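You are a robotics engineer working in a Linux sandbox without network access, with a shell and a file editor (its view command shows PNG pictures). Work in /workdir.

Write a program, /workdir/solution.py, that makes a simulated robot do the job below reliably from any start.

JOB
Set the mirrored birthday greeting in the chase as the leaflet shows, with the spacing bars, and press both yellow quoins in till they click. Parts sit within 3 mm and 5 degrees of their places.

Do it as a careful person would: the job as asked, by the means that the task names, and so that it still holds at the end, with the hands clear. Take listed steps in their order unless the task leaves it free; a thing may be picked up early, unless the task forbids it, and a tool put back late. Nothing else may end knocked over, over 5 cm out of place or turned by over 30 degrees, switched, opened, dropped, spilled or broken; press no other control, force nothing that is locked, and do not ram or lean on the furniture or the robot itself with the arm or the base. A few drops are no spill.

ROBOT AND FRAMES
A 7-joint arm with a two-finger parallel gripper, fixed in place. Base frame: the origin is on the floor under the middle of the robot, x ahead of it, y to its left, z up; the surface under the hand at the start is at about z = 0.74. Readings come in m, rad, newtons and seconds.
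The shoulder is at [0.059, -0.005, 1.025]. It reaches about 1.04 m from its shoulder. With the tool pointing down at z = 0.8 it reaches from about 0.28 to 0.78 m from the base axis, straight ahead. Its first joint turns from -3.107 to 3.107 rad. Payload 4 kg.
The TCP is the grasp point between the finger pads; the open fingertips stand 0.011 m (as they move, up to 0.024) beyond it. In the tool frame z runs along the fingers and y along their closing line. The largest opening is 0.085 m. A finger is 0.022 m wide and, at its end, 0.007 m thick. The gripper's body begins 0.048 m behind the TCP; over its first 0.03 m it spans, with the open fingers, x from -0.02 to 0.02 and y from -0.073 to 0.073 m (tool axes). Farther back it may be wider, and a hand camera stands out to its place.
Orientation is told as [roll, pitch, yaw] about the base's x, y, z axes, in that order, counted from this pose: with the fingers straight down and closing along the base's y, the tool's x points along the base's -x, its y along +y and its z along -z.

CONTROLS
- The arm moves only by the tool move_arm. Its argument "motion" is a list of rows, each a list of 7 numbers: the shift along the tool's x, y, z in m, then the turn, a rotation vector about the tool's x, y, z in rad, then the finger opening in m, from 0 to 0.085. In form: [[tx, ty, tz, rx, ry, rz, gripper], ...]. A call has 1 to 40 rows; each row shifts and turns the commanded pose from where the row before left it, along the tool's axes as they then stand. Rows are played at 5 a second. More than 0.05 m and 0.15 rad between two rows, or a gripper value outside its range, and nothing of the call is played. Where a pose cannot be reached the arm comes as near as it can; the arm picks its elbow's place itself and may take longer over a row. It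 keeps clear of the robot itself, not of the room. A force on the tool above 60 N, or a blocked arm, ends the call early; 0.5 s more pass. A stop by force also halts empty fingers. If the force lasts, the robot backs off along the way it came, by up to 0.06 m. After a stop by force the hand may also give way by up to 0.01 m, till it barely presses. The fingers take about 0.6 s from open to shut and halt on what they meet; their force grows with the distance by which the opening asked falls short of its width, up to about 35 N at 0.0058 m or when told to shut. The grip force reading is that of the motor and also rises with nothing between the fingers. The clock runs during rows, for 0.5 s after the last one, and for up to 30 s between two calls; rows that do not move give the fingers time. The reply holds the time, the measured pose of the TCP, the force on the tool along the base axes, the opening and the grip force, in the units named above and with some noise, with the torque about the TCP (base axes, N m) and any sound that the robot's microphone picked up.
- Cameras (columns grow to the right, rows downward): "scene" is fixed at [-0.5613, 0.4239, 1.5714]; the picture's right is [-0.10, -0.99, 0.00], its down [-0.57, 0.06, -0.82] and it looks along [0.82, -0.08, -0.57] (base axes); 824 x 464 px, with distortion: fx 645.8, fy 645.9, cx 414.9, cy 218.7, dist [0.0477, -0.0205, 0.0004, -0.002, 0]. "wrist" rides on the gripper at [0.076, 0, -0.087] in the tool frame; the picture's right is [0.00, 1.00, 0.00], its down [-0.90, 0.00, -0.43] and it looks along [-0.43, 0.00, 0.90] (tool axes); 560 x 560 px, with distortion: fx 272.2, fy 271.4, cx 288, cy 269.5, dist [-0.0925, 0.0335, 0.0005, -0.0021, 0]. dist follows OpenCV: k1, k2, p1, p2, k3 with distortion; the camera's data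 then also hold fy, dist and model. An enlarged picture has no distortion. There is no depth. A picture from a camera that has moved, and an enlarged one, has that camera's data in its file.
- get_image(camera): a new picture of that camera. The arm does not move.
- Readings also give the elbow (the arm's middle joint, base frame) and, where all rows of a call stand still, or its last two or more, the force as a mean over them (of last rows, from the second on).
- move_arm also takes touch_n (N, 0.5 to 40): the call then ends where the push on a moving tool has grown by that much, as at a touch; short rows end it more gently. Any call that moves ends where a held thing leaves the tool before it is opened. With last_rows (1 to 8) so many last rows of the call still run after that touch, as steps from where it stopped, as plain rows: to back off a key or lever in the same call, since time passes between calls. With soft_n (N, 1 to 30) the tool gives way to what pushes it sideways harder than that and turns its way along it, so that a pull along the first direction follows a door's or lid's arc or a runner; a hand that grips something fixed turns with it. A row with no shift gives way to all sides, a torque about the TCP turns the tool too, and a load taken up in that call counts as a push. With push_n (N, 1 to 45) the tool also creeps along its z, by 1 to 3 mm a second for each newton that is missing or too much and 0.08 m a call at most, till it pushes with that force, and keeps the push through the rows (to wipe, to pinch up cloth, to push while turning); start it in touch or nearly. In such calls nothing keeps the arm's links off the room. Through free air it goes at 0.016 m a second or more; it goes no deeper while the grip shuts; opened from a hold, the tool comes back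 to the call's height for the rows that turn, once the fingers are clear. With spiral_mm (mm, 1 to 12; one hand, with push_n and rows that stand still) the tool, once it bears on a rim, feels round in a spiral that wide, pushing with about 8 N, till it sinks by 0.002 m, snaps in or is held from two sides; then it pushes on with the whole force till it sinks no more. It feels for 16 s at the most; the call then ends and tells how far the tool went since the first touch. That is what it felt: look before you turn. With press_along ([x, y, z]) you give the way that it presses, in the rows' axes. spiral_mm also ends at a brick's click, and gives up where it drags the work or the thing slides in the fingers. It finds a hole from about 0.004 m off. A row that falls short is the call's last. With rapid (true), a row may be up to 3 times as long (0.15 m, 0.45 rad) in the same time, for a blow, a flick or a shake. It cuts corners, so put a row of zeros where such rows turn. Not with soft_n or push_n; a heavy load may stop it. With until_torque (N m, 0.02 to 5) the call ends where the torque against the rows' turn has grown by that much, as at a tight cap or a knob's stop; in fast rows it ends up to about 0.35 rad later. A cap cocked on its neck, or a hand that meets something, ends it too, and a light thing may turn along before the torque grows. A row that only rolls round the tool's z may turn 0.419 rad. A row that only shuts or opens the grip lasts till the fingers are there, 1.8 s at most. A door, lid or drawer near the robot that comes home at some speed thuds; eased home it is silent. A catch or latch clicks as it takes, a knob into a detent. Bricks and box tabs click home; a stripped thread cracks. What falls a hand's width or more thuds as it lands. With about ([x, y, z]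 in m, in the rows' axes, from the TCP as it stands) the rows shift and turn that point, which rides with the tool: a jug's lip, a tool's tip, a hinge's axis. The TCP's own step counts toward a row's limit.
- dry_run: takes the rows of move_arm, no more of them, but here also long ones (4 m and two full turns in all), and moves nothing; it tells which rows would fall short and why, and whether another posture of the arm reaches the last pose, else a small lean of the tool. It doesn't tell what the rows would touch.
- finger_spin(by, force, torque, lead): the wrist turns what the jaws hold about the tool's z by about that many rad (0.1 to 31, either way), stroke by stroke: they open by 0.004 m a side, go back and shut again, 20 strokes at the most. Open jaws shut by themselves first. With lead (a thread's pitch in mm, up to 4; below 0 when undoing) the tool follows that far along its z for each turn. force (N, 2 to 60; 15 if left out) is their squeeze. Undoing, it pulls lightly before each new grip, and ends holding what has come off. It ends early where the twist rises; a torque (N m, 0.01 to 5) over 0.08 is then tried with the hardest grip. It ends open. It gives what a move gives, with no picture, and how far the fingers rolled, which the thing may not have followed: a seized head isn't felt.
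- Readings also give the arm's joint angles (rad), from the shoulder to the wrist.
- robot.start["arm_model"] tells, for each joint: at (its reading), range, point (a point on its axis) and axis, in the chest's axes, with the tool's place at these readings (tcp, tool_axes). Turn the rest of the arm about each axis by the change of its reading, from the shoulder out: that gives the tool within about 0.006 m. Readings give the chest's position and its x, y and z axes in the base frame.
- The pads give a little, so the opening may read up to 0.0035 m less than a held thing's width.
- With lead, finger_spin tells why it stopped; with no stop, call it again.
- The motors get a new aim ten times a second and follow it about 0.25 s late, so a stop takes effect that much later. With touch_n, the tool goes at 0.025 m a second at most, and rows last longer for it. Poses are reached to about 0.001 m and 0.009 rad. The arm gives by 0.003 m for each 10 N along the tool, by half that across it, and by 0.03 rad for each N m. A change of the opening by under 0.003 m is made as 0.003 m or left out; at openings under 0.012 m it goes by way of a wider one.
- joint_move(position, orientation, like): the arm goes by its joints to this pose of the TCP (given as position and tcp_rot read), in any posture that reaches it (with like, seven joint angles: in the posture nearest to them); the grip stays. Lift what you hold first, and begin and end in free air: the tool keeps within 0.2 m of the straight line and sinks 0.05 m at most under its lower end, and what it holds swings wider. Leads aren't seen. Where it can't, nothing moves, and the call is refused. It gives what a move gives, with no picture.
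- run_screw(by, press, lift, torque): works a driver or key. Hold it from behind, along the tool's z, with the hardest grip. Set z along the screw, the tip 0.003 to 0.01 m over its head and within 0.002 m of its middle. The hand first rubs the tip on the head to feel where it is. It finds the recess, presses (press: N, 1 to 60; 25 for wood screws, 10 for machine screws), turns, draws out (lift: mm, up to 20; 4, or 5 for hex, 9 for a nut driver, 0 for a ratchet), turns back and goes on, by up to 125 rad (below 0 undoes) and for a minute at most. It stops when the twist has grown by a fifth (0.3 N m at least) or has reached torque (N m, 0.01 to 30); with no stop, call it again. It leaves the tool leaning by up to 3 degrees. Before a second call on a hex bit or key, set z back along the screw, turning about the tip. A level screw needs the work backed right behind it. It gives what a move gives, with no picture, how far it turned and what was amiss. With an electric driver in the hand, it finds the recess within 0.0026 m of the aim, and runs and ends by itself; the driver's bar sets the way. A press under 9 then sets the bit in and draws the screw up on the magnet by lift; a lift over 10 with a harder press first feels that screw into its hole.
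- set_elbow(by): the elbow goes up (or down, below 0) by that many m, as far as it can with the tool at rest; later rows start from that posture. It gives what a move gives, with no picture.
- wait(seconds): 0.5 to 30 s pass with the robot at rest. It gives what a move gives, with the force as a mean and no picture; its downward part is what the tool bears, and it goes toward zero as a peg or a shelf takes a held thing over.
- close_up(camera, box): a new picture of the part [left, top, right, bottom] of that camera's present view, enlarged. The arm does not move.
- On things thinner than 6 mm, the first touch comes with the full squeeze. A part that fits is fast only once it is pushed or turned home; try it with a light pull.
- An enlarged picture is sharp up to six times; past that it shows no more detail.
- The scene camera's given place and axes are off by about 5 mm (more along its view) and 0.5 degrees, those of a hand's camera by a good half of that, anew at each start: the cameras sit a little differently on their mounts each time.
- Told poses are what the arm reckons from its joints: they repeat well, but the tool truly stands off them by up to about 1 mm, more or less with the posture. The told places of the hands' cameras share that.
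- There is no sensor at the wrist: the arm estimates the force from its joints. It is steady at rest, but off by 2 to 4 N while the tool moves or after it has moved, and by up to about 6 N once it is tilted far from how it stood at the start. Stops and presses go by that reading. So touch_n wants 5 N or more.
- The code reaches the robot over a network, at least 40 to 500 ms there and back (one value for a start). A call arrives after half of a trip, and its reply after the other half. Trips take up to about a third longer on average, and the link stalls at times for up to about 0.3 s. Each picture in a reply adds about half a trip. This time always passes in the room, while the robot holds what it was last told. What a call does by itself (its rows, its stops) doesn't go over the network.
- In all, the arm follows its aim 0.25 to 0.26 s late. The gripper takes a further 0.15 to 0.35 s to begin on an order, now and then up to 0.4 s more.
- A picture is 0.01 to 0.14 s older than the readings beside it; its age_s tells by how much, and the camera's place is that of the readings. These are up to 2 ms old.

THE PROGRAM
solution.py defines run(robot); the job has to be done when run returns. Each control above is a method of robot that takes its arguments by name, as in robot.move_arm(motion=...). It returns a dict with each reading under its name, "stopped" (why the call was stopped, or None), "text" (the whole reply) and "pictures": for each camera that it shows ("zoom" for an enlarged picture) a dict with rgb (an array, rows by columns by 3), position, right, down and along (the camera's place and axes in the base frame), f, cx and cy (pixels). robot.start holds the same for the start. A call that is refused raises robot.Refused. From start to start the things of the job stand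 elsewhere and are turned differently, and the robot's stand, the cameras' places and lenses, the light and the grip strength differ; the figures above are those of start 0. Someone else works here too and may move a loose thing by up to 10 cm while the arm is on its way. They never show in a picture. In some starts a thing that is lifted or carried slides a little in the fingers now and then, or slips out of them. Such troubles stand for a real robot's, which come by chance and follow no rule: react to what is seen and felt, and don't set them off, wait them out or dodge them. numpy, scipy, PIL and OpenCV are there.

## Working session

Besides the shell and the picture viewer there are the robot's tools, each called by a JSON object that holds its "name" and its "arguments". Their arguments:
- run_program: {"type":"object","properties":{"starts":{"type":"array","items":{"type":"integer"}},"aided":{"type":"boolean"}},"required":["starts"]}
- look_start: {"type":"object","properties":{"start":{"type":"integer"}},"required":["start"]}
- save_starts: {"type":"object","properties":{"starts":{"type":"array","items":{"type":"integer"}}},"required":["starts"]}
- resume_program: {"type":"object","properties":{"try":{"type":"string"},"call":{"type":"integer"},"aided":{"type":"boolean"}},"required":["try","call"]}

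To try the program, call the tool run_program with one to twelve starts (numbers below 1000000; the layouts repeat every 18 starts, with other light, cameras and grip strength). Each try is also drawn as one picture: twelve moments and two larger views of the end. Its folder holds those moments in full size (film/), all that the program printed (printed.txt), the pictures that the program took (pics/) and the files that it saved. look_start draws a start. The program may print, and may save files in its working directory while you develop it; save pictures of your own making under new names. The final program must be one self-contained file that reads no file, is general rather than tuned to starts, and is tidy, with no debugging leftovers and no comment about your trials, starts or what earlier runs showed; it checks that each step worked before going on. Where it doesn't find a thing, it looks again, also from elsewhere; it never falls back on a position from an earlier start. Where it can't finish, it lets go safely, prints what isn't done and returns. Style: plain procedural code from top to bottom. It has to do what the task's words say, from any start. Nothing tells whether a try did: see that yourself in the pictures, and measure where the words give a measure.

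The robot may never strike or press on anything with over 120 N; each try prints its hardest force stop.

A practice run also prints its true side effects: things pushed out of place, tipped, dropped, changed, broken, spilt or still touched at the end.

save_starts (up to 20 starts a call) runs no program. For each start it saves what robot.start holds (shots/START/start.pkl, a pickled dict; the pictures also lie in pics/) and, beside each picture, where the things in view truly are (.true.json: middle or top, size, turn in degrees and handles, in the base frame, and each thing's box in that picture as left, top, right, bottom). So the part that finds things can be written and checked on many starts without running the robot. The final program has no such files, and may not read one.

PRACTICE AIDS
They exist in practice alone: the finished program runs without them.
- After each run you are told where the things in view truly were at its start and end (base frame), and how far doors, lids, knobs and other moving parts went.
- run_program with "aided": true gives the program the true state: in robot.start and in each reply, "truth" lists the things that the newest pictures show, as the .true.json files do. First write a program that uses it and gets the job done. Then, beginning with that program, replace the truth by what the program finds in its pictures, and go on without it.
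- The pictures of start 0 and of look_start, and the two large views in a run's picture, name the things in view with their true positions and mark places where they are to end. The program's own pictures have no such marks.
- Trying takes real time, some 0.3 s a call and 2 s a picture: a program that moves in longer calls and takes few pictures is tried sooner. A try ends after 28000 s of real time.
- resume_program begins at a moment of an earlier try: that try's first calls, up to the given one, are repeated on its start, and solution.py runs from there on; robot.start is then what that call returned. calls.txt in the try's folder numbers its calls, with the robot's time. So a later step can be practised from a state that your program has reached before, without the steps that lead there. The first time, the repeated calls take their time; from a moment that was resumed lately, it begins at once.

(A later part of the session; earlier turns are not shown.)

{"name": "run_program", "arguments": {"starts": [3,7,15], "aided": true}}

```text
start 3: the program ran to its end; ended at 137 s after 86 calls; force stops 0; side effects: none; picture: runs/007_start3/film.png
truly, at the start (base frame, m): steel chase middle [0.425, 0.381, 0.75], turned 34.0 degrees; star block middle [0.502, 0.018, 0.752], turned -26.0 degrees; letter h block middle [0.158, 0.572, 0.761], turned -48.0 degrees; letter a block middle [0.098, 0.585, 0.761], turned 29.0 degrees; letter p block middle [0.136, 0.449, 0.761], turned -145.0 degrees; letter p block middle [0.539, -0.015, 0.752], turned -56.0 degrees; letter y block middle [0.261, 0.573, 0.761], turned 28.0 degrees; star block middle [0.286, 0.633, 0.757], turned 19.0 degrees; letter b block middle [0.321, 0.528, 0.761], turned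 158.0 degrees; letter i block middle [0.086, 0.489, 0.761], turned 15.0 degrees; letter r block middle [0.602, 0.002, 0.761], turned 46.0 degrees; letter t block middle [0.129, 0.528, 0.761], turned -148.0 degrees; letter h block middle [0.133, 0.677, 0.761], turned -11.0 degrees; letter d block middle [0.461, 0.163, 0.761], turned 51.0 degrees; letter a block middle [0.186, 0.477, 0.761], turned -180.0 degrees; letter y block middle [0.217, 0.647, 0.761], turned -39.0 degrees
truly, at the end (base frame, m): steel chase middle [0.425, 0.381, 0.75], turned 34.0 degrees; star block middle [0.502, 0.018, 0.752], turned -26.0 degrees; letter h block middle [0.158, 0.572, 0.761], turned -48.0 degrees; letter a block middle [0.098, 0.585, 0.761], turned 29.0 degrees; letter p block middle [0.136, 0.449, 0.761], turned -145.0 degrees; letter p block middle [0.539, -0.015, 0.752], turned -56.0 degrees; letter y block middle [0.261, 0.573, 0.761], turned 28.0 degrees; star block middle [0.286, 0.633, 0.757], turned 19.0 degrees; letter b block middle [0.321, 0.528, 0.761], turned 158.0 degrees; letter i block middle [0.086, 0.489, 0.761], turned 15.0 degrees; letter r block middle [0.602, 0.002, 0.761], turned 46.0 degrees; letter t block middle [0.129, 0.528, 0.761], turned -148.0 degrees; letter h block middle [0.133, 0.677, 0.761], turned -11.0 degrees; letter d block middle [0.461, 0.163, 0.761], turned 51.0 degrees; letter a block middle [0.186, 0.477, 0.761], turned -180.0 degrees; letter y block middle [0.217, 0.647, 0.761], turned -39.0 degrees
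-1.311] None
cam 68.3 err [ 0.4  0.5 -2.1] [0. 0. 1.] [0.892, 0.583, 0.459, 1.176, -0.248, 1.435, -1.216] None
cam 73.0 err [ 0.5 -0.1 -2.5] [ 2.5 -1.   0.3] [0.45, 0.623, -0.031, 1.445, -0.337, 1.206, 0.475] None
cam 75.8 err [ 0.2  0.3 -2.1] [ 4.7 -3.1 -1.7] [1.265, 0.621, 0.211, 1.454, 0.232, 1.18, -0.38] None
cam 78.6 err [ 0.5 -0.1 -2.1] [-2.9 -1.6 -1.1] [0.84, 0.255, 0.044, 2.121, -0.028, 0.415, 0.031] None
cam 81.9 err [ 0.3 -0.7 -2.6] [ 0.5 -3.8 -3.2] [0.826, 0.902, 0.061, 0.827, -0.04, 1.709, 0.024] None
base 86.0 err [ 0.   0.1 -2.4] [-1.1 -2.6 -2.8] [0.668, 0.742, -0.232, 1.499, 0.199, 0.923, 0.983] None
plain 88.6 err [ 0.2 -0.1 -2.2] [-4.5 -0.3 -0.9] [0.679, 0.757, -0.225, 1.504, 0.213, 0.908, 0.977] None
plain 91.2 err [-0.2 -0.2 -2.6] [-4.8 -3.3 -0.8] [0.667, 0.759, -0.234, 1.506, 0.208, 0.901, 0.986] None
plain 93.9 err [-0.3  0.5 -2.7] [1.5 2.8 2.5] [0.661, 0.754, -0.237, 1.518, 0.208, 0.885, 0.986] None
plain 96.5 err [ 0.   0.3 -2.6] [-1.8  0.6 -1.6] [0.668, 0.759, -0.236, 1.506, 0.208, 0.901, 0.974] None
plain 99.3 err [ 0.   0.4 -2.8] [-1.6  0.2  3.3] [0.66, 0.759, -0.243, 1.51, 0.208, 0.901, 0.984] None
plain 101.9 err [ 0.  -0.1 -2.9] [ 0.5 -1.9  2.7] [0.658, 0.759, -0.246, 1.511, 0.208, 0.894, 0.984] None
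slow 105.2 err [-0.2 -0.1 -2.8] [-0.5  1.5  3.7] [0.661, 0.764, -0.244, 1.497, 0.213, 0.913, 0.981] None
slow 108.4 err [-0.2  0.7 -2.2] [-3.3 -3.6 -1.6] [0.66, 0.759, -0.246, 1.506, 0.209, 0.902, 0.974] None
slow 111.7 err [-0.2  0.6 -2.5] [-2.3 -0.9 -3.1] [0.665, 0.759, -0.243, 1.51, 0.218, 0.899, 0.967] None
slow 114.9 err [-0.2  0.5 -2.6] [-2.7  3.1 -0.2] [0.661, 0.759, -0.246, 1.508, 0.22, 0.901, 0.974] None
slow 118.1 err [ 0.4 -0.3 -2.5] [ 0.1 -0.2 -1.2] [0.654, 0.756, -0.248, 1.518, 0.218, 0.885, 0.969] None
slow 121.3 err [-0.1  0.3 -2.1] [ 1.3 -3.   3.3] [0.658, 0.754, -0.25, 1.52, 0.22, 0.887, 0.963] None
kick 124.0 err [-0.1  0.5 -2.8] [-0.7 -2.   4.4] [0.663, 0.763, -0.248, 1.503, 0.225, 0.909, 0.965] None
kick 126.6 err [ 0.1  0.2 -2.1] [ 0.1 -2.5  0.4] [0.653, 0.756, -0.253, 1.517, 0.222, 0.89, 0.963] None
kick 129.2 err [-0.1  0.4 -2.8] [ 0.2 -0.   3.2] [0.653, 0.768, -0.258, 1.496, 0.22, 0.913, 0.974] None
kick 131.8 err [ 0.   0.7 -2.7] [-3.3  0.   3.8] [0.646, 0.764, -0.264, 1.503, 0.22, 0.904, 0.976] None
kick 134.4 err [ 0.3  0.1 -2.6] [-2.3  5.5  0.5] [0.648, 0.768, -0.262, 1.492, 0.222, 0.918, 0.972] None
kick 137.1 err [ 0.1 -0.1 -2.4] [-3.2 -3.1  0.5] [0.654, 0.757, -0.257, 1.517, 0.232, 0.888, 0.963] None

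start 7: the program ran to its end; ended at 123 s after 86 calls; force stops 0; side effects: none; picture: runs/007_start7/film.png
truly, at the start (base frame, m): steel chase middle [0.492, -0.071, 0.75], turned -91.0 degrees; star block middle [0.344, -0.522, 0.752], turned -85.0 degrees; letter h block middle [0.504, 0.226, 0.761], turned -96.0 degrees; letter a block middle [0.402, 0.293, 0.761], turned -88.0 degrees; letter p block middle [0.576, 0.216, 0.761], turned -78.0 degrees; letter p block middle [0.306, -0.329, 0.752], turned 88.0 degrees; letter y block middle [0.573, 0.163, 0.761], turned -30.0 degrees; star block middle [0.506, 0.122, 0.761], turned -157.0 degrees; letter b block middle [0.568, 0.099, 0.761], turned -51.0 degrees; letter i block middle [0.484, 0.279, 0.761], turned -171.0 degrees; letter r block middle [0.314, -0.439, 0.752], turned -124.0 degrees; letter t block middle [0.55, 0.299, 0.761], turned 10.0 degrees; letter h block middle [0.629, 0.302, 0.752], turned -2.0 degrees; letter d block middle [0.41, -0.259, 0.761], turned -58.0 degrees; letter a block middle [0.434, 0.112, 0.761], turned 146.0 degrees; letter y block middle [0.45, 0.174, 0.761], turned 147.0 degrees
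truly, at the end (base frame, m): steel chase middle [0.492, -0.071, 0.75], turned -91.0 degrees; star block middle [0.344, -0.522, 0.752], turned -85.0 degrees; letter h block middle [0.504, 0.226, 0.761], turned -96.0 degrees; letter a block middle [0.402, 0.293, 0.761], turned -88.0 degrees; letter p block middle [0.576, 0.216, 0.761], turned -78.0 degrees; letter p block middle [0.306, -0.329, 0.752], turned 88.0 degrees; star block middle [0.506, 0.122, 0.761], turned -157.0 degrees; letter i block middle [0.484, 0.279, 0.761], turned -171.0 degrees; letter r block middle [0.314, -0.439, 0.752], turned -124.0 degrees; letter t block middle [0.55, 0.299, 0.761], turned 10.0 degrees; letter d block middle [0.41, -0.259, 0.761], turned -58.0 degrees; letter a block middle [0.434, 0.112, 0.761], turned 146.0 degrees; letter y block middle [0.45, 0.174, 0.761], turned 147.0 degrees; brown spacing bar middle [0.58, -0.363, 0.756], turned -89.0 degrees; red spacing bar middle [0.5, -0.214, 0.748], turned 75.0 degrees; silver spacing bar middle [0.528, -0.363, 0.756], turned -91.0 degrees
one
cam 61.3 err [ 0.4 -0.4 -1.4] [ 1.7 -2.3  3.7] [-0.138, 0.356, 0.312, 1.513, -0.113, 1.29, -1.255] None
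cam 65.6 err [-0.1 -0.6 -2.1] [ 0.8 -1.6 -1.2] [-0.63, 0.457, -0.086, 1.747, -0.323, 1.096, 0.56] None
cam 68.3 err [ 0.2 -0.2 -1.3] [ 4.5 -3.3 -3.2] [0.398, 0.452, 0.234, 1.756, 0.255, 1.077, -0.482] None
cam 70.9 err [-0.3 -0.4 -1.5] [ 2.9  2.6 -0.5] [0.026, 0.066, 0.211, 2.367, -0.061, 0.363, 0.073] None
cam 73.6 err [-0.2  0.  -1.7] [-1.7  4.3  1.4] [-0.075, 0.672, 0.164, 1.29, -0.082, 1.491, 0.079] None
base 77.3 err [ 0.2  0.1 -2. ] [-3.   4.5 -3.1] [-0.26, 0.578, -0.14, 1.826, 0.117, 0.752, 1.033] None
plain 79.6 err [-0.2  0.3 -2.2] [1.2 5.8 0.9] [-0.255, 0.592, -0.136, 1.843, 0.126, 0.71, 1.031] None
plain 82.0 err [-0.4  0.3 -1.7] [ 0.5  0.1 -2.1] [-0.269, 0.595, -0.147, 1.838, 0.117, 0.719, 1.044] None
plain 84.4 err [ 0.3 -0.1 -2.4] [-4.6  1.9  2.2] [-0.269, 0.593, -0.145, 1.843, 0.12, 0.709, 1.042] None
plain 86.7 err [-0.1 -0.1 -2. ] [-0.4 -1.8 -1.9] [-0.265, 0.59, -0.143, 1.847, 0.12, 0.709, 1.031] None
plain 89.3 err [-0.3 -0.  -1.5] [ 1.7  0.7 -4.9] [-0.272, 0.593, -0.147, 1.84, 0.117, 0.721, 1.038] None
plain 91.6 err [-0.4  0.3 -1.9] [-3.2  0.1  3.5] [-0.269, 0.595, -0.15, 1.838, 0.12, 0.723, 1.038] None
slow 94.5 err [-0.1  0.2 -1.6] [ 2.8  4.5 -3.5] [-0.262, 0.597, -0.141, 1.833, 0.126, 0.728, 1.025] None
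slow 97.5 err [-0.   0.4 -2.2] [-0.7 -2.3 -0.8] [-0.271, 0.597, -0.148, 1.836, 0.12, 0.724, 1.033] None
slow 100.4 err [ 0.1  0.4 -2.3] [ 0.2  1.5 -1.4] [-0.269, 0.593, -0.148, 1.841, 0.124, 0.714, 1.028] None
slow 103.3 err [-0.2  0.5 -2.3] [-0.3  5.5  0.6] [-0.271, 0.595, -0.152, 1.84, 0.127, 0.716, 1.035] None
slow 106.3 err [ 0.   0.2 -2. ] [ 2.3  1.5 -0.5] [-0.281, 0.593, -0.157, 1.841, 0.119, 0.71, 1.037] None
slow 109.2 err [-0.   0.4 -2.4] [ 3.5 -1.3  4.1] [-0.281, 0.592, -0.157, 1.847, 0.119, 0.709, 1.035] None
kick 111.5 err [-0.3  0.1 -2. ] [-0.4  1.  -1.9] [-0.262, 0.593, -0.145, 1.84, 0.134, 0.719, 1.016] None
kick 113.9 err [-0.6  0.  -2.4] [1.2 0.2 1.2] [-0.283, 0.595, -0.159, 1.84, 0.12, 0.716, 1.035] None
kick 116.2 err [ 0.2  0.5 -1.8] [-1.5 -2.   3.9] [-0.264, 0.597, -0.15, 1.833, 0.133, 0.726, 1.021] None
kick 118.6 err [-0.2  0.4 -2.1] [0.4 1.7 4.6] [-0.279, 0.6, -0.161, 1.829, 0.124, 0.731, 1.037] None
kick 120.9 err [-0.4  0.  -1.9] [-3.5  3.5 -1.7] [-0.267, 0.597, -0.152, 1.833, 0.133, 0.728, 1.018] None
kick 123.2 err [-0.3 -0.1 -2.3] [0.6 1.2 2.2] [-0.283, 0.593, -0.162, 1.843, 0.127, 0.71, 1.037] None

start 15: the program ran to its end; ended at 134 s after 86 calls; force stops 0; side effects: none; picture: runs/007_start15/film.png
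truly, at the start (base frame, m): steel chase middle [0.52, -0.032, 0.75], turned 131.0 degrees; star block middle [0.38, -0.272, 0.761], turned -5.0 degrees; letter h block middle [0.492, 0.284, 0.761], turned -96.0 degrees; letter a block middle [0.353, 0.305, 0.752], turned 179.0 degrees; letter p block middle [0.59, 0.297, 0.761], turned -167.0 degrees; letter p block middle [0.416, -0.473, 0.752], turned 173.0 degrees; letter y block middle [0.53, 0.377, 0.761], turned -100.0 degrees; star block middle [0.533, 0.139, 0.761], turned -76.0 degrees; letter b block middle [0.605, 0.24, 0.761], turned -2.0 degrees; letter i block middle [0.493, 0.236, 0.761], turned 67.0 degrees; letter r block middle [0.45, -0.352, 0.761], turned 11.0 degrees; letter t block middle [0.552, 0.231, 0.761], turned -68.0 degrees; letter h block middle [0.61, 0.393, 0.757], turned -162.0 degrees; letter d block middle [0.433, -0.229, 0.761], turned -3.0 degrees; letter a block middle [0.382, 0.176, 0.761], turned 85.0 degrees; letter y block middle [0.433, 0.392, 0.756], turned 93.0 degrees
truly, at the end (base frame, m): steel chase middle [0.52, -0.032, 0.75], turned 131.0 degrees; star block middle [0.38, -0.272, 0.761], turned -5.0 degrees; letter h block middle [0.492, 0.284, 0.761], turned -96.0 degrees; letter a block middle [0.353, 0.305, 0.752], turned 179.0 degrees; letter p block middle [0.59, 0.297, 0.761], turned -167.0 degrees; letter p block middle [0.416, -0.473, 0.752], turned 173.0 degrees; letter y block middle [0.53, 0.377, 0.761], turned -100.0 degrees; star block middle [0.533, 0.139, 0.761], turned -76.0 degrees; letter b block middle [0.605, 0.24, 0.761], turned -2.0 degrees; letter i block middle [0.493, 0.236, 0.761], turned 67.0 degrees; letter r block middle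 [0.45, -0.352, 0.761], turned 11.0 degrees; letter t block middle [0.552, 0.231, 0.761], turned -68.0 degrees; letter h block middle [0.61, 0.393, 0.757], turned -162.0 degrees; letter d block middle [0.433, -0.229, 0.761], turned -3.0 degrees; letter a block middle [0.382, 0.176, 0.761], turned 85.0 degrees; letter y block middle [0.433, 0.392, 0.756], turned 93.0 degrees
err [-0.1  0.2 -1.5] [-2.1 -1.9  1.3] [-0.03, 0.408, 0.335, 1.436, -0.134, 1.318, -1.253] None
cam 74.5 err [ 0.3  0.4 -1.5] [-1.1 -1.4 -1.6] [-0.52, 0.499, -0.099, 1.672, -0.311, 1.117, 0.518] None
cam 77.2 err [-0.  -0.1 -1.5] [-2.9  1.7 -0.6] [0.365, 0.496, 0.08, 1.676, 0.323, 1.122, -0.522] None
cam 79.7 err [-0.  -0.2 -1.6] [0.6 1.  3.4] [-0.164, 0.124, -0.094, 2.299, 0.026, 0.368, -0.016] None
cam 82.5 err [-0.4  0.1 -1.5] [-0.5 -1.  -3.7] [-0.101, 0.724, -0.056, 1.185, 0.033, 1.531, -0.024] None
base 86.2 err [-0.3  0.3 -1.7] [ 4.1  1.2 -0.5] [-0.3, 0.639, -0.342, 1.742, 0.276, 0.808, 0.901] None
plain 88.5 err [ 0.1 -0.1 -1.8] [1.3 0.8 2.5] [-0.286, 0.653, -0.328, 1.759, 0.295, 0.771, 0.887] None
plain 90.8 err [-0.2 -0.1 -2.4] [-1.9 -1.7 -2.5] [-0.291, 0.656, -0.333, 1.754, 0.288, 0.778, 0.894] None
plain 93.2 err [ 0.1  0.3 -1.8] [ 0.3 -0.3  0.8] [-0.302, 0.654, -0.337, 1.758, 0.284, 0.77, 0.902] None
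plain 95.5 err [ 0.   0.4 -2.1] [-0.7  3.2 -1.3] [-0.29, 0.654, -0.332, 1.756, 0.284, 0.778, 0.887] None
plain 97.8 err [-0.3  0.2 -2.2] [-1.8 -0.6  4.6] [-0.295, 0.654, -0.333, 1.756, 0.286, 0.78, 0.897] None
plain 100.2 err [-0.4  0.1 -2.1] [0.1 3.  4.1] [-0.297, 0.66, -0.339, 1.749, 0.281, 0.789, 0.902] None
slow 104.6 err [-0.6 -0.4 -1.8] [ 0.6  1.6 -3. ] [-0.284, 0.656, -0.326, 1.749, 0.288, 0.789, 0.885] None
slow 107.5 err [ 0.1 -0.2 -2.2] [ 0.7 -0.5 -0.3] [-0.298, 0.66, -0.335, 1.747, 0.278, 0.789, 0.899] None
slow 110.5 err [-0.3 -0.1 -2. ] [-0.5  4.3 -0.8] [-0.291, 0.656, -0.332, 1.752, 0.284, 0.782, 0.892] None
slow 113.4 err [-0.1  0.4 -2.2] [1.5 2.5 0.1] [-0.295, 0.654, -0.333, 1.756, 0.284, 0.773, 0.899] None
slow 116.3 err [ 0.3  0.5 -2.2] [-2.6  2.9 -1.9] [-0.293, 0.654, -0.332, 1.754, 0.283, 0.775, 0.892] None
slow 119.3 err [-0.   0.5 -1.9] [-1.3  0.2  2.6] [-0.293, 0.653, -0.332, 1.761, 0.283, 0.771, 0.89] None
kick 121.6 err [ 0.2  0.  -2. ] [-2.  -2.3  0.7] [-0.281, 0.653, -0.323, 1.756, 0.291, 0.778, 0.881] None
kick 124.0 err [ 0.2  0.6 -2.5] [-2.6  2.   2.8] [-0.293, 0.656, -0.332, 1.752, 0.281, 0.778, 0.894] None
kick 126.3 err [-0.2  0.4 -1.7] [ 0.7 -1.4  2.4] [-0.284, 0.656, -0.33, 1.747, 0.284, 0.791, 0.892] None
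kick 128.6 err [-0.3  0.2 -1.7] [-2.2  3.3  4.1] [-0.295, 0.661, -0.335, 1.742, 0.278, 0.798, 0.904] None
kick 130.9 err [-0.2  0.  -1.5] [-0.7  1.3  0.8] [-0.288, 0.658, -0.33, 1.745, 0.283, 0.791, 0.895] None
kick 133.4 err [-0.4  0.1 -2.3] [ 3.6  0.4 -1.2] [-0.3, 0.654, -0.337, 1.759, 0.276, 0.77, 0.904] None
```

```bash
cd /workdir; ls runs; for d in runs/*start7; do cut -c1-140 $d/printed.txt; done
```

```text
002_start1
003_start3
004_start3
005_start3
006_start3
007_start15
007_start3
007_start7
jm 3.3 err [-0.4 -0.7 -0.4] [2.3 1.7 3.7] [-0.175, 0.276, -0.007, 1.522, 0.0, 1.347, 1.58] None
time_s: 3.3
position: [0.474, -0.0688, 1.0496]
tcp_rot: [-0.002, 0.002, -1.73]
ft_force: [-0.4, -0.5, -1.3]
ft_torque: [-0.04, 0.13, 0.19]
width: 0.0851
grip_force: 0.1
joint angles: [-0.175, 0.276, -
cam 6.8 err [0.4 0.2 0.1] [-0.9  4.4 -2.1] [-0.372, 0.464, -0.302, 1.555, 0.148, 1.148, 2.915] None
cam 9.1 err [0.4 0.5 0.1] [-0.9  4.4 -2.1] [-0.122, 0.579, -0.314, 1.545, 0.195, 1.052, 2.632] None
cam 12.1 err [-0.3 -0.1  0.1] [-1.   0.3 -0.1] [-0.803, 0.581, -0.583, 1.623, 0.358, 1.045, 2.991] None
cam 14.6 err [-0.1 -0.  -0.2] [-1.   0.3 -0.1] [-0.545, 0.689, -0.578, 1.768, 0.49, 0.833, 2.611] None
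cam 17.5 err [ 0.1  0.4 -0.4] [-1.   0.3 -0.1] [-0.798, 0.218, -0.794, 1.763, 0.166, 1.23, 2.838] None
cam 21.2 err [-0.1 -0.6 -0.7] [-2.3 -1.6 -1.1] [-0.504, 0.417, -0.4, 1.649, 0.18, 1.108, 1.433] None
cam 23.6 err [-0.1  0.  -1.1] [-2.3 -1.6 -1.1] [-0.4, 0.726, -0.347, 1.281, 0.25, 1.175, 1.417] None
cam 26.5 err [-0.5  0.3 -0.9] [-2.3 -1.6 -0.1] [-0.59, 0.239, -0.422, 2.101, 0.136, 0.824, 1.464] None
cam 29.0 err [-0.   0.2 -0.6] [-2.3 -1.6 -1.1] [-0.428, 0.607, -0.332, 1.834, 0.281, 0.745, 1.321] None
cam 32.0 err [ 0.2  0.3 -1.2] [-2.3 -1.6 -1.1] [-0.264, 0.389, -0.422, 1.489, 0.164, 1.297, 1.203] None
cam 35.9 err [-0.2 -0.3 -0.8] [ 1.2 -5.3  2.7] [-0.216, 0.328, -0.065, 1.747, 0.021, 1.061, -0.014] None
cam 38.4 err [-0.4 -0.2 -1.2] [-3.9  0.6  2.7] [-0.454, 0.429, -0.007, 1.773, 0.009, 0.937, 0.283] None
cam 41.3 err [-0.7  0.6 -0.8] [0.  0.  2.7] [0.07, 0.431, -0.07, 1.775, 0.037, 0.937, -0.314] None
cam 43.8 err [-0.3  0.  -0.9] [0.  0.  2.7] [-0.215, 0.555, -0.07, 1.894, 0.059, 0.695, -0.049] None
cam 46.7 err [-0.  -0.  -1.3] [0.  0.  2.7] [-0.202, 0.532, -0.066, 1.222, 0.035, 1.389, -0.021] None
cam 50.6 err [ 0.5 -0.5 -1. ] [ 1.2 -5.2  3.7] [0.086, 0.386, 0.274, 1.669, -0.117, 1.098, -1.497] None
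cam 52.9 err [-0.3 -0.3 -1.4] [ 1.2 -5.2  3.7] [0.138, 0.208, 0.271, 2.124, -0.079, 0.813, -1.536] None
cam 55.9 err [ 0.4 -0.1 -1.4] [ 1.7 -2.3  3.7] [0.012, 0.7, 0.239, 1.295, -0.169, 1.166, -1.478] None
cam 58.4 err [-0.1 -0.1 -1.1] [ 1.7 -2.3  3.7] [0.024, 0.579, 0.225, 1.848, -0.187, 0.731, -1.414] None
cam 61.3 err [ 0.4 -0.4 -1.4] [ 1.7 -2.3  3.7] [-0.138, 0.356, 0.312, 1.513, -0.113, 1.29, -1.255] None
cam 65.6 err [-0.1 -0.6 -2.1] [ 0.8 -1.6 -1.2] [-0.63, 0.457, -0.086, 1.747, -0.323, 1.096, 0.56] None
cam 68.3 err [ 0.2 -0.2 -1.3] [ 4.5 -3.3 -3.2] [0.398, 0.452, 0.234, 1.756, 0.255, 1.077, -0.482] None
cam 70.9 err [-0.3 -0.4 -1.5] [ 2.9  2.6 -0.5] [0.026, 0.066, 0.211, 2.367, -0.061, 0.363, 0.073] None
cam 73.6 err [-0.2  0.  -1.7] [-1.7  4.3  1.4] [-0.075, 0.672, 0.164, 1.29, -0.082, 1.491, 0.079] None
base 77.3 err [ 0.2  0.1 -2. ] [-3.   4.5 -3.1] [-0.26, 0.578, -0.14, 1.826, 0.117, 0.752, 1.033] None
plain 79.6 err [-0.2  0.3 -2.2] [1.2 5.8 0.9] [-0.255, 0.592, -0.136, 1.843, 0.126, 0.71, 1.031] None
plain 82.0 err [-0.4  0.3 -1.7] [ 0.5  0.1 -2.1] [-0.269, 0.595, -0.147, 1.838, 0.117, 0.719, 1.044] None
plain 84.4 err [ 0.3 -0.1 -2.4] [-4.6  1.9  2.2] [-0.269, 0.593, -0.145, 1.843, 0.12, 0.709, 1.042] None
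plain 86.7 err [-0.1 -0.1 -2. ] [-0.4 -1.8 -1.9] [-0.265, 0.59, -0.143, 1.847, 0.12, 0.709, 1.031] None
plain 89.3 err [-0.3 -0.  -1.5] [ 1.7  0.7 -4.9] [-0.272, 0.593, -0.147, 1.84, 0.117, 0.721, 1.038] None
plain 91.6 err [-0.4  0.3 -1.9] [-3.2  0.1  3.5] [-0.269, 0.595, -0.15, 1.838, 0.12, 0.723, 1.038] None
slow 94.5 err [-0.1  0.2 -1.6] [ 2.8  4.5 -3.5] [-0.262, 0.597, -0.141, 1.833, 0.126, 0.728, 1.025] None
slow 97.5 err [-0.   0.4 -2.2] [-0.7 -2.3 -0.8] [-0.271, 0.597, -0.148, 1.836, 0.12, 0.724, 1.033] None
slow 100.4 err [ 0.1  0.4 -2.3] [ 0.2  1.5 -1.4] [-0.269, 0.593, -0.148, 1.841, 0.124, 0.714, 1.028] None
slow 103.3 err [-0.2  0.5 -2.3] [-0.3  5.5  0.6] [-0.271, 0.595, -0.152, 1.84, 0.127, 0.716, 1.035] None
slow 106.3 err [ 0.   0.2 -2. ] [ 2.3  1.5 -0.5] [-0.281, 0.593, -0.157, 1.841, 0.119, 0.71, 1.037] None
slow 109.2 err [-0.   0.4 -2.4] [ 3.5 -1.3  4.1] [-0.281, 0.592, -0.157, 1.847, 0.119, 0.709, 1.035] None
kick 111.5 err [-0.3  0.1 -2. ] [-0.4  1.  -1.9] [-0.262, 0.593, -0.145, 1.84, 0.134, 0.719, 1.016] None
kick 113.9 err [-0.6  0.  -2.4] [1.2 0.2 1.2] [-0.283, 0.595, -0.159, 1.84, 0.12, 0.716, 1.035] None
kick 116.2 err [ 0.2  0.5 -1.8] [-1.5 -2.   3.9] [-0.264, 0.597, -0.15, 1.833, 0.133, 0.726, 1.021] None
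kick 118.6 err [-0.2  0.4 -2.1] [0.4 1.7 4.6] [-0.279, 0.6, -0.161, 1.829, 0.124, 0.731, 1.037] None
kick 120.9 err [-0.4  0.  -1.9] [-3.5  3.5 -1.7] [-0.267, 0.597, -0.152, 1.833, 0.133, 0.728, 1.018] None
kick 123.2 err [-0.3 -0.1 -2.3] [0.6 1.2 2.2] [-0.283, 0.593, -0.162, 1.843, 0.127, 0.71, 1.037] None
```

```bash
cd /workdir && ls -la . dev runs v | head -150 && cat dev/p1_motion.py
```

```text
.:
total 40
drwxr-xr-x  8 agent agent 4096 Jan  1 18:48 .
drwxr-xr-x 22 root  root  4096 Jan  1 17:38 ..
drwxr-xr-x  2 agent agent 4096 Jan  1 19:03 dev
drwxr-xr-x  2 agent agent 4096 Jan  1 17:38 pics
drwxr-xr-x 10 agent agent 4096 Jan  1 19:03 runs
drwxr-xr-x 20 agent agent 4096 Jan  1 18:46 shots
-rw-r--r--  1 agent agent 6334 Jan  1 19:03 solution.py
drwxr-xr-x  3 agent agent 4096 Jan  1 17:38 start0
drwxr-xr-x  2 agent agent 4096 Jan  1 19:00 v

dev:
total 48
drwxr-xr-x 2 agent agent 4096 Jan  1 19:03 .
drwxr-xr-x 8 agent agent 4096 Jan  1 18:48 ..
-rw-r--r-- 1 agent agent 1601 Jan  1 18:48 base.py
-rw-r--r-- 1 agent agent  296 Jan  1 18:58 he3.npy
-rw-r--r-- 1 agent agent  184 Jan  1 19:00 he3b.npy
-rw-r--r-- 1 agent agent 1257 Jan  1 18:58 m1.py
-rw-r--r-- 1 agent agent 2988 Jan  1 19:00 m2.py
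-rw-r--r-- 1 agent agent 2913 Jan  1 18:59 meas.py
-rw-r--r-- 1 agent agent  578 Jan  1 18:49 mont.py
-rw-r--r-- 1 agent agent  881 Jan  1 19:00 ortho0.py
-rw-r--r-- 1 agent agent 3589 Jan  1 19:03 p1_motion.py
-rw-r--r-- 1 agent agent 2745 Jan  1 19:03 t_survey.py

runs:
total 40
drwxr-xr-x 10 agent agent 4096 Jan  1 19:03 .
drwxr-xr-x  8 agent agent 4096 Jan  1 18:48 ..
drwxr-xr-x  3 agent agent 4096 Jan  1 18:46 002_start1
drwxr-xr-x  4 agent agent 4096 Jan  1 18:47 003_start3
drwxr-xr-x  4 agent agent 4096 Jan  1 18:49 004_start3
drwxr-xr-x  4 agent agent 4096 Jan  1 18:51 005_start3
drwxr-xr-x  4 agent agent 4096 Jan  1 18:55 006_start3
drwxr-xr-x  4 agent agent 4096 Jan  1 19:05 007_start15
drwxr-xr-x  4 agent agent 4096 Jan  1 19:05 007_start3
drwxr-xr-x  4 agent agent 4096 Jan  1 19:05 007_start7

v:
total 31972
drwxr-xr-x 2 agent agent    4096 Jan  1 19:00 .
drwxr-xr-x 8 agent agent    4096 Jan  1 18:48 ..
-rw-r--r-- 1 agent agent 2500055 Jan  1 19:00 a.png
-rw-r--r-- 1 agent agent 1698156 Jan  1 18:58 b.png
-rw-r--r-- 1 agent agent 1697348 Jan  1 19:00 brown.png
-rw-r--r-- 1 agent agent 2003045 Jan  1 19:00 grey.png
-rw-r--r-- 1 agent agent 3565272 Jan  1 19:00 o0.png
-rw-r--r-- 1 agent agent 3608384 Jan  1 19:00 o1.png
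-rw-r--r-- 1 agent agent 1798371 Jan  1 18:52 plan.png
-rw-r--r-- 1 agent agent 2008464 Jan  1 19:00 quoin.png
-rw-r--r-- 1 agent agent 1798591 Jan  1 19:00 quoin2.png
-rw-r--r-- 1 agent agent 2007632 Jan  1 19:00 red.png
-rw-r--r-- 1 agent agent 3283176 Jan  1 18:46 sc0.png
-rw-r--r-- 1 agent agent 3309170 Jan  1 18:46 sc1.png
-rw-r--r-- 1 agent agent 3422877 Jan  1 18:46 sc2.png
import cv2
import numpy as np
from scipy.spatial.transform import Rotation

UP = np.array([0.0, 0.0, 1.0])
DOWN = np.diag([-1.0, 1.0, -1.0])          # tool axes at roll = pitch = yaw = 0
SHOULDER = np.array([0.06, 0.0, 1.025])
UPPER_ARM, FOREARM, HAND = 0.4208, 0.3143, 0.3095
CAMERA_AT = np.array([0.076, 0.0, -0.087])
CAMERA_AXES = np.array([[0, -0.9027, -0.4302], [1, 0, 0], [0, -0.4302, 0.9027]])
OPEN = 0.085
S = {}


def turn(vector):
    return cv2.Rodrigues(np.asarray(vector, float))[0]


def turn_vector(R):
    return Rotation.from_matrix(R).as_rotvec()


def about_z(angle):
    return turn([0.0, 0.0, angle])


def unit(v):
    return v / np.maximum(np.linalg.norm(v, axis=-1, keepdims=True), 1e-12)


def wrap(angle):
    return (angle + np.pi) % (2 * np.pi) - np.pi


def note(reply):
    S["reply"] = reply
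    S["p"] = np.array(reply["position"], float)
    S["R"] = Rotation.from_euler("xyz", reply["tcp_rot"]).as_matrix() @ DOWN
    return reply


def lean_and_heading(R):
    q = Rotation.from_matrix(R @ DOWN).as_quat()
    heading = wrap(2 * np.arctan2(q[2], q[3]))
    return turn_vector(R @ DOWN @ about_z(-heading)), heading


def bearing(p, R):
    wrist = p - HAND * R[:, 2] - SHOULDER
    return np.arctan2(wrist[1], wrist[0])


def in_reach(p, R, slack=0.0):
    wrist = p - HAND * R[:, 2] - SHOULDER
    d = np.linalg.norm(wrist)
    if not 0.29 + slack < d < 0.727 - slack or np.hypot(*wrist[:2]) < 0.2:
        return False
    along = (UPPER_ARM ** 2 - FOREARM ** 2 + d * d) / (2 * d)
    e = wrist / d
    elbow = along * e + np.sqrt(UPPER_ARM ** 2 - along ** 2) * unit(UP - e[2] * e)
    return unit(wrist - elbow) @ R[:, 2] > np.cos(1.9)


def heading_change(p, R):
    """Turn about the vertical that leads to this pose within the range of the last joint."""
    now = lean_and_heading(S["aim"][1])[1] - bearing(*S["aim"])
    guess = S["reply"]["joint angles"][6] - np.pi
    now = guess + wrap(now - guess)
    goal = now + wrap(lean_and_heading(R)[1] - bearing(p, R) - now)
    if goal > 0.1:
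        goal -= 2 * np.pi
    if goal < -2 * np.pi - 0.1:
        goal += 2 * np.pi
    return goal - now + wrap(bearing(p, R) - bearing(*S["aim"]))


def line_to(p, R, step=0.035):
    p0, R0 = S["aim"]
    lean0, heading0 = lean_and_heading(R0)
    lean1, heading1 = lean_and_heading(R)
    swing = wrap(heading1 - heading0)
    if abs(swing) > 0.15:
        swing = heading_change(p, R)
    angle = abs(swing) + np.linalg.norm(lean1 - lean0)
    n = int(max(1, np.ceil(np.linalg.norm(p - p0) / step), np.ceil(angle / 0.14)))
    return [(p0 + t * (p - p0), turn(lean0 + t * (lean1 - lean0)) @ about_z(heading0 + t * swing) @ DOWN)
            for t in np.arange(1, n + 1) / n]


def play(poses, opening=None, rest=0, **options):
    if opening is not None:
        S["opening"] = float(np.clip(opening, 0.0, OPEN))
    rows, (p, R) = [], S["aim"]
    for q, Q in poses:
        rows.append([*map(float, R.T @ (q - p)), *map(float, turn_vector(R.T @ Q)), S["opening"]])
        p, R = q, Q
    rows += [[0.0] * 6 + [S["opening"]]] * rest
    for i in range(0, len(rows), 40):
        reply = note(S["robot"].move_arm(motion=rows[i:i + 40], **options))
        if reply["stopped"]:
            break
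    off = np.linalg.norm(S["p"] - p) > 0.004 or np.linalg.norm(turn_vector(S["R"] @ R.T)) > 0.03
    S["aim"] = (S["p"], S["R"]) if reply["stopped"] or off else (p, R)
    return not (reply["stopped"] or off)


def move(p, R, opening=None, step=0.035, rest=0, **options):
    return play(line_to(np.asarray(p, float), R, step), opening, rest, **options)
```

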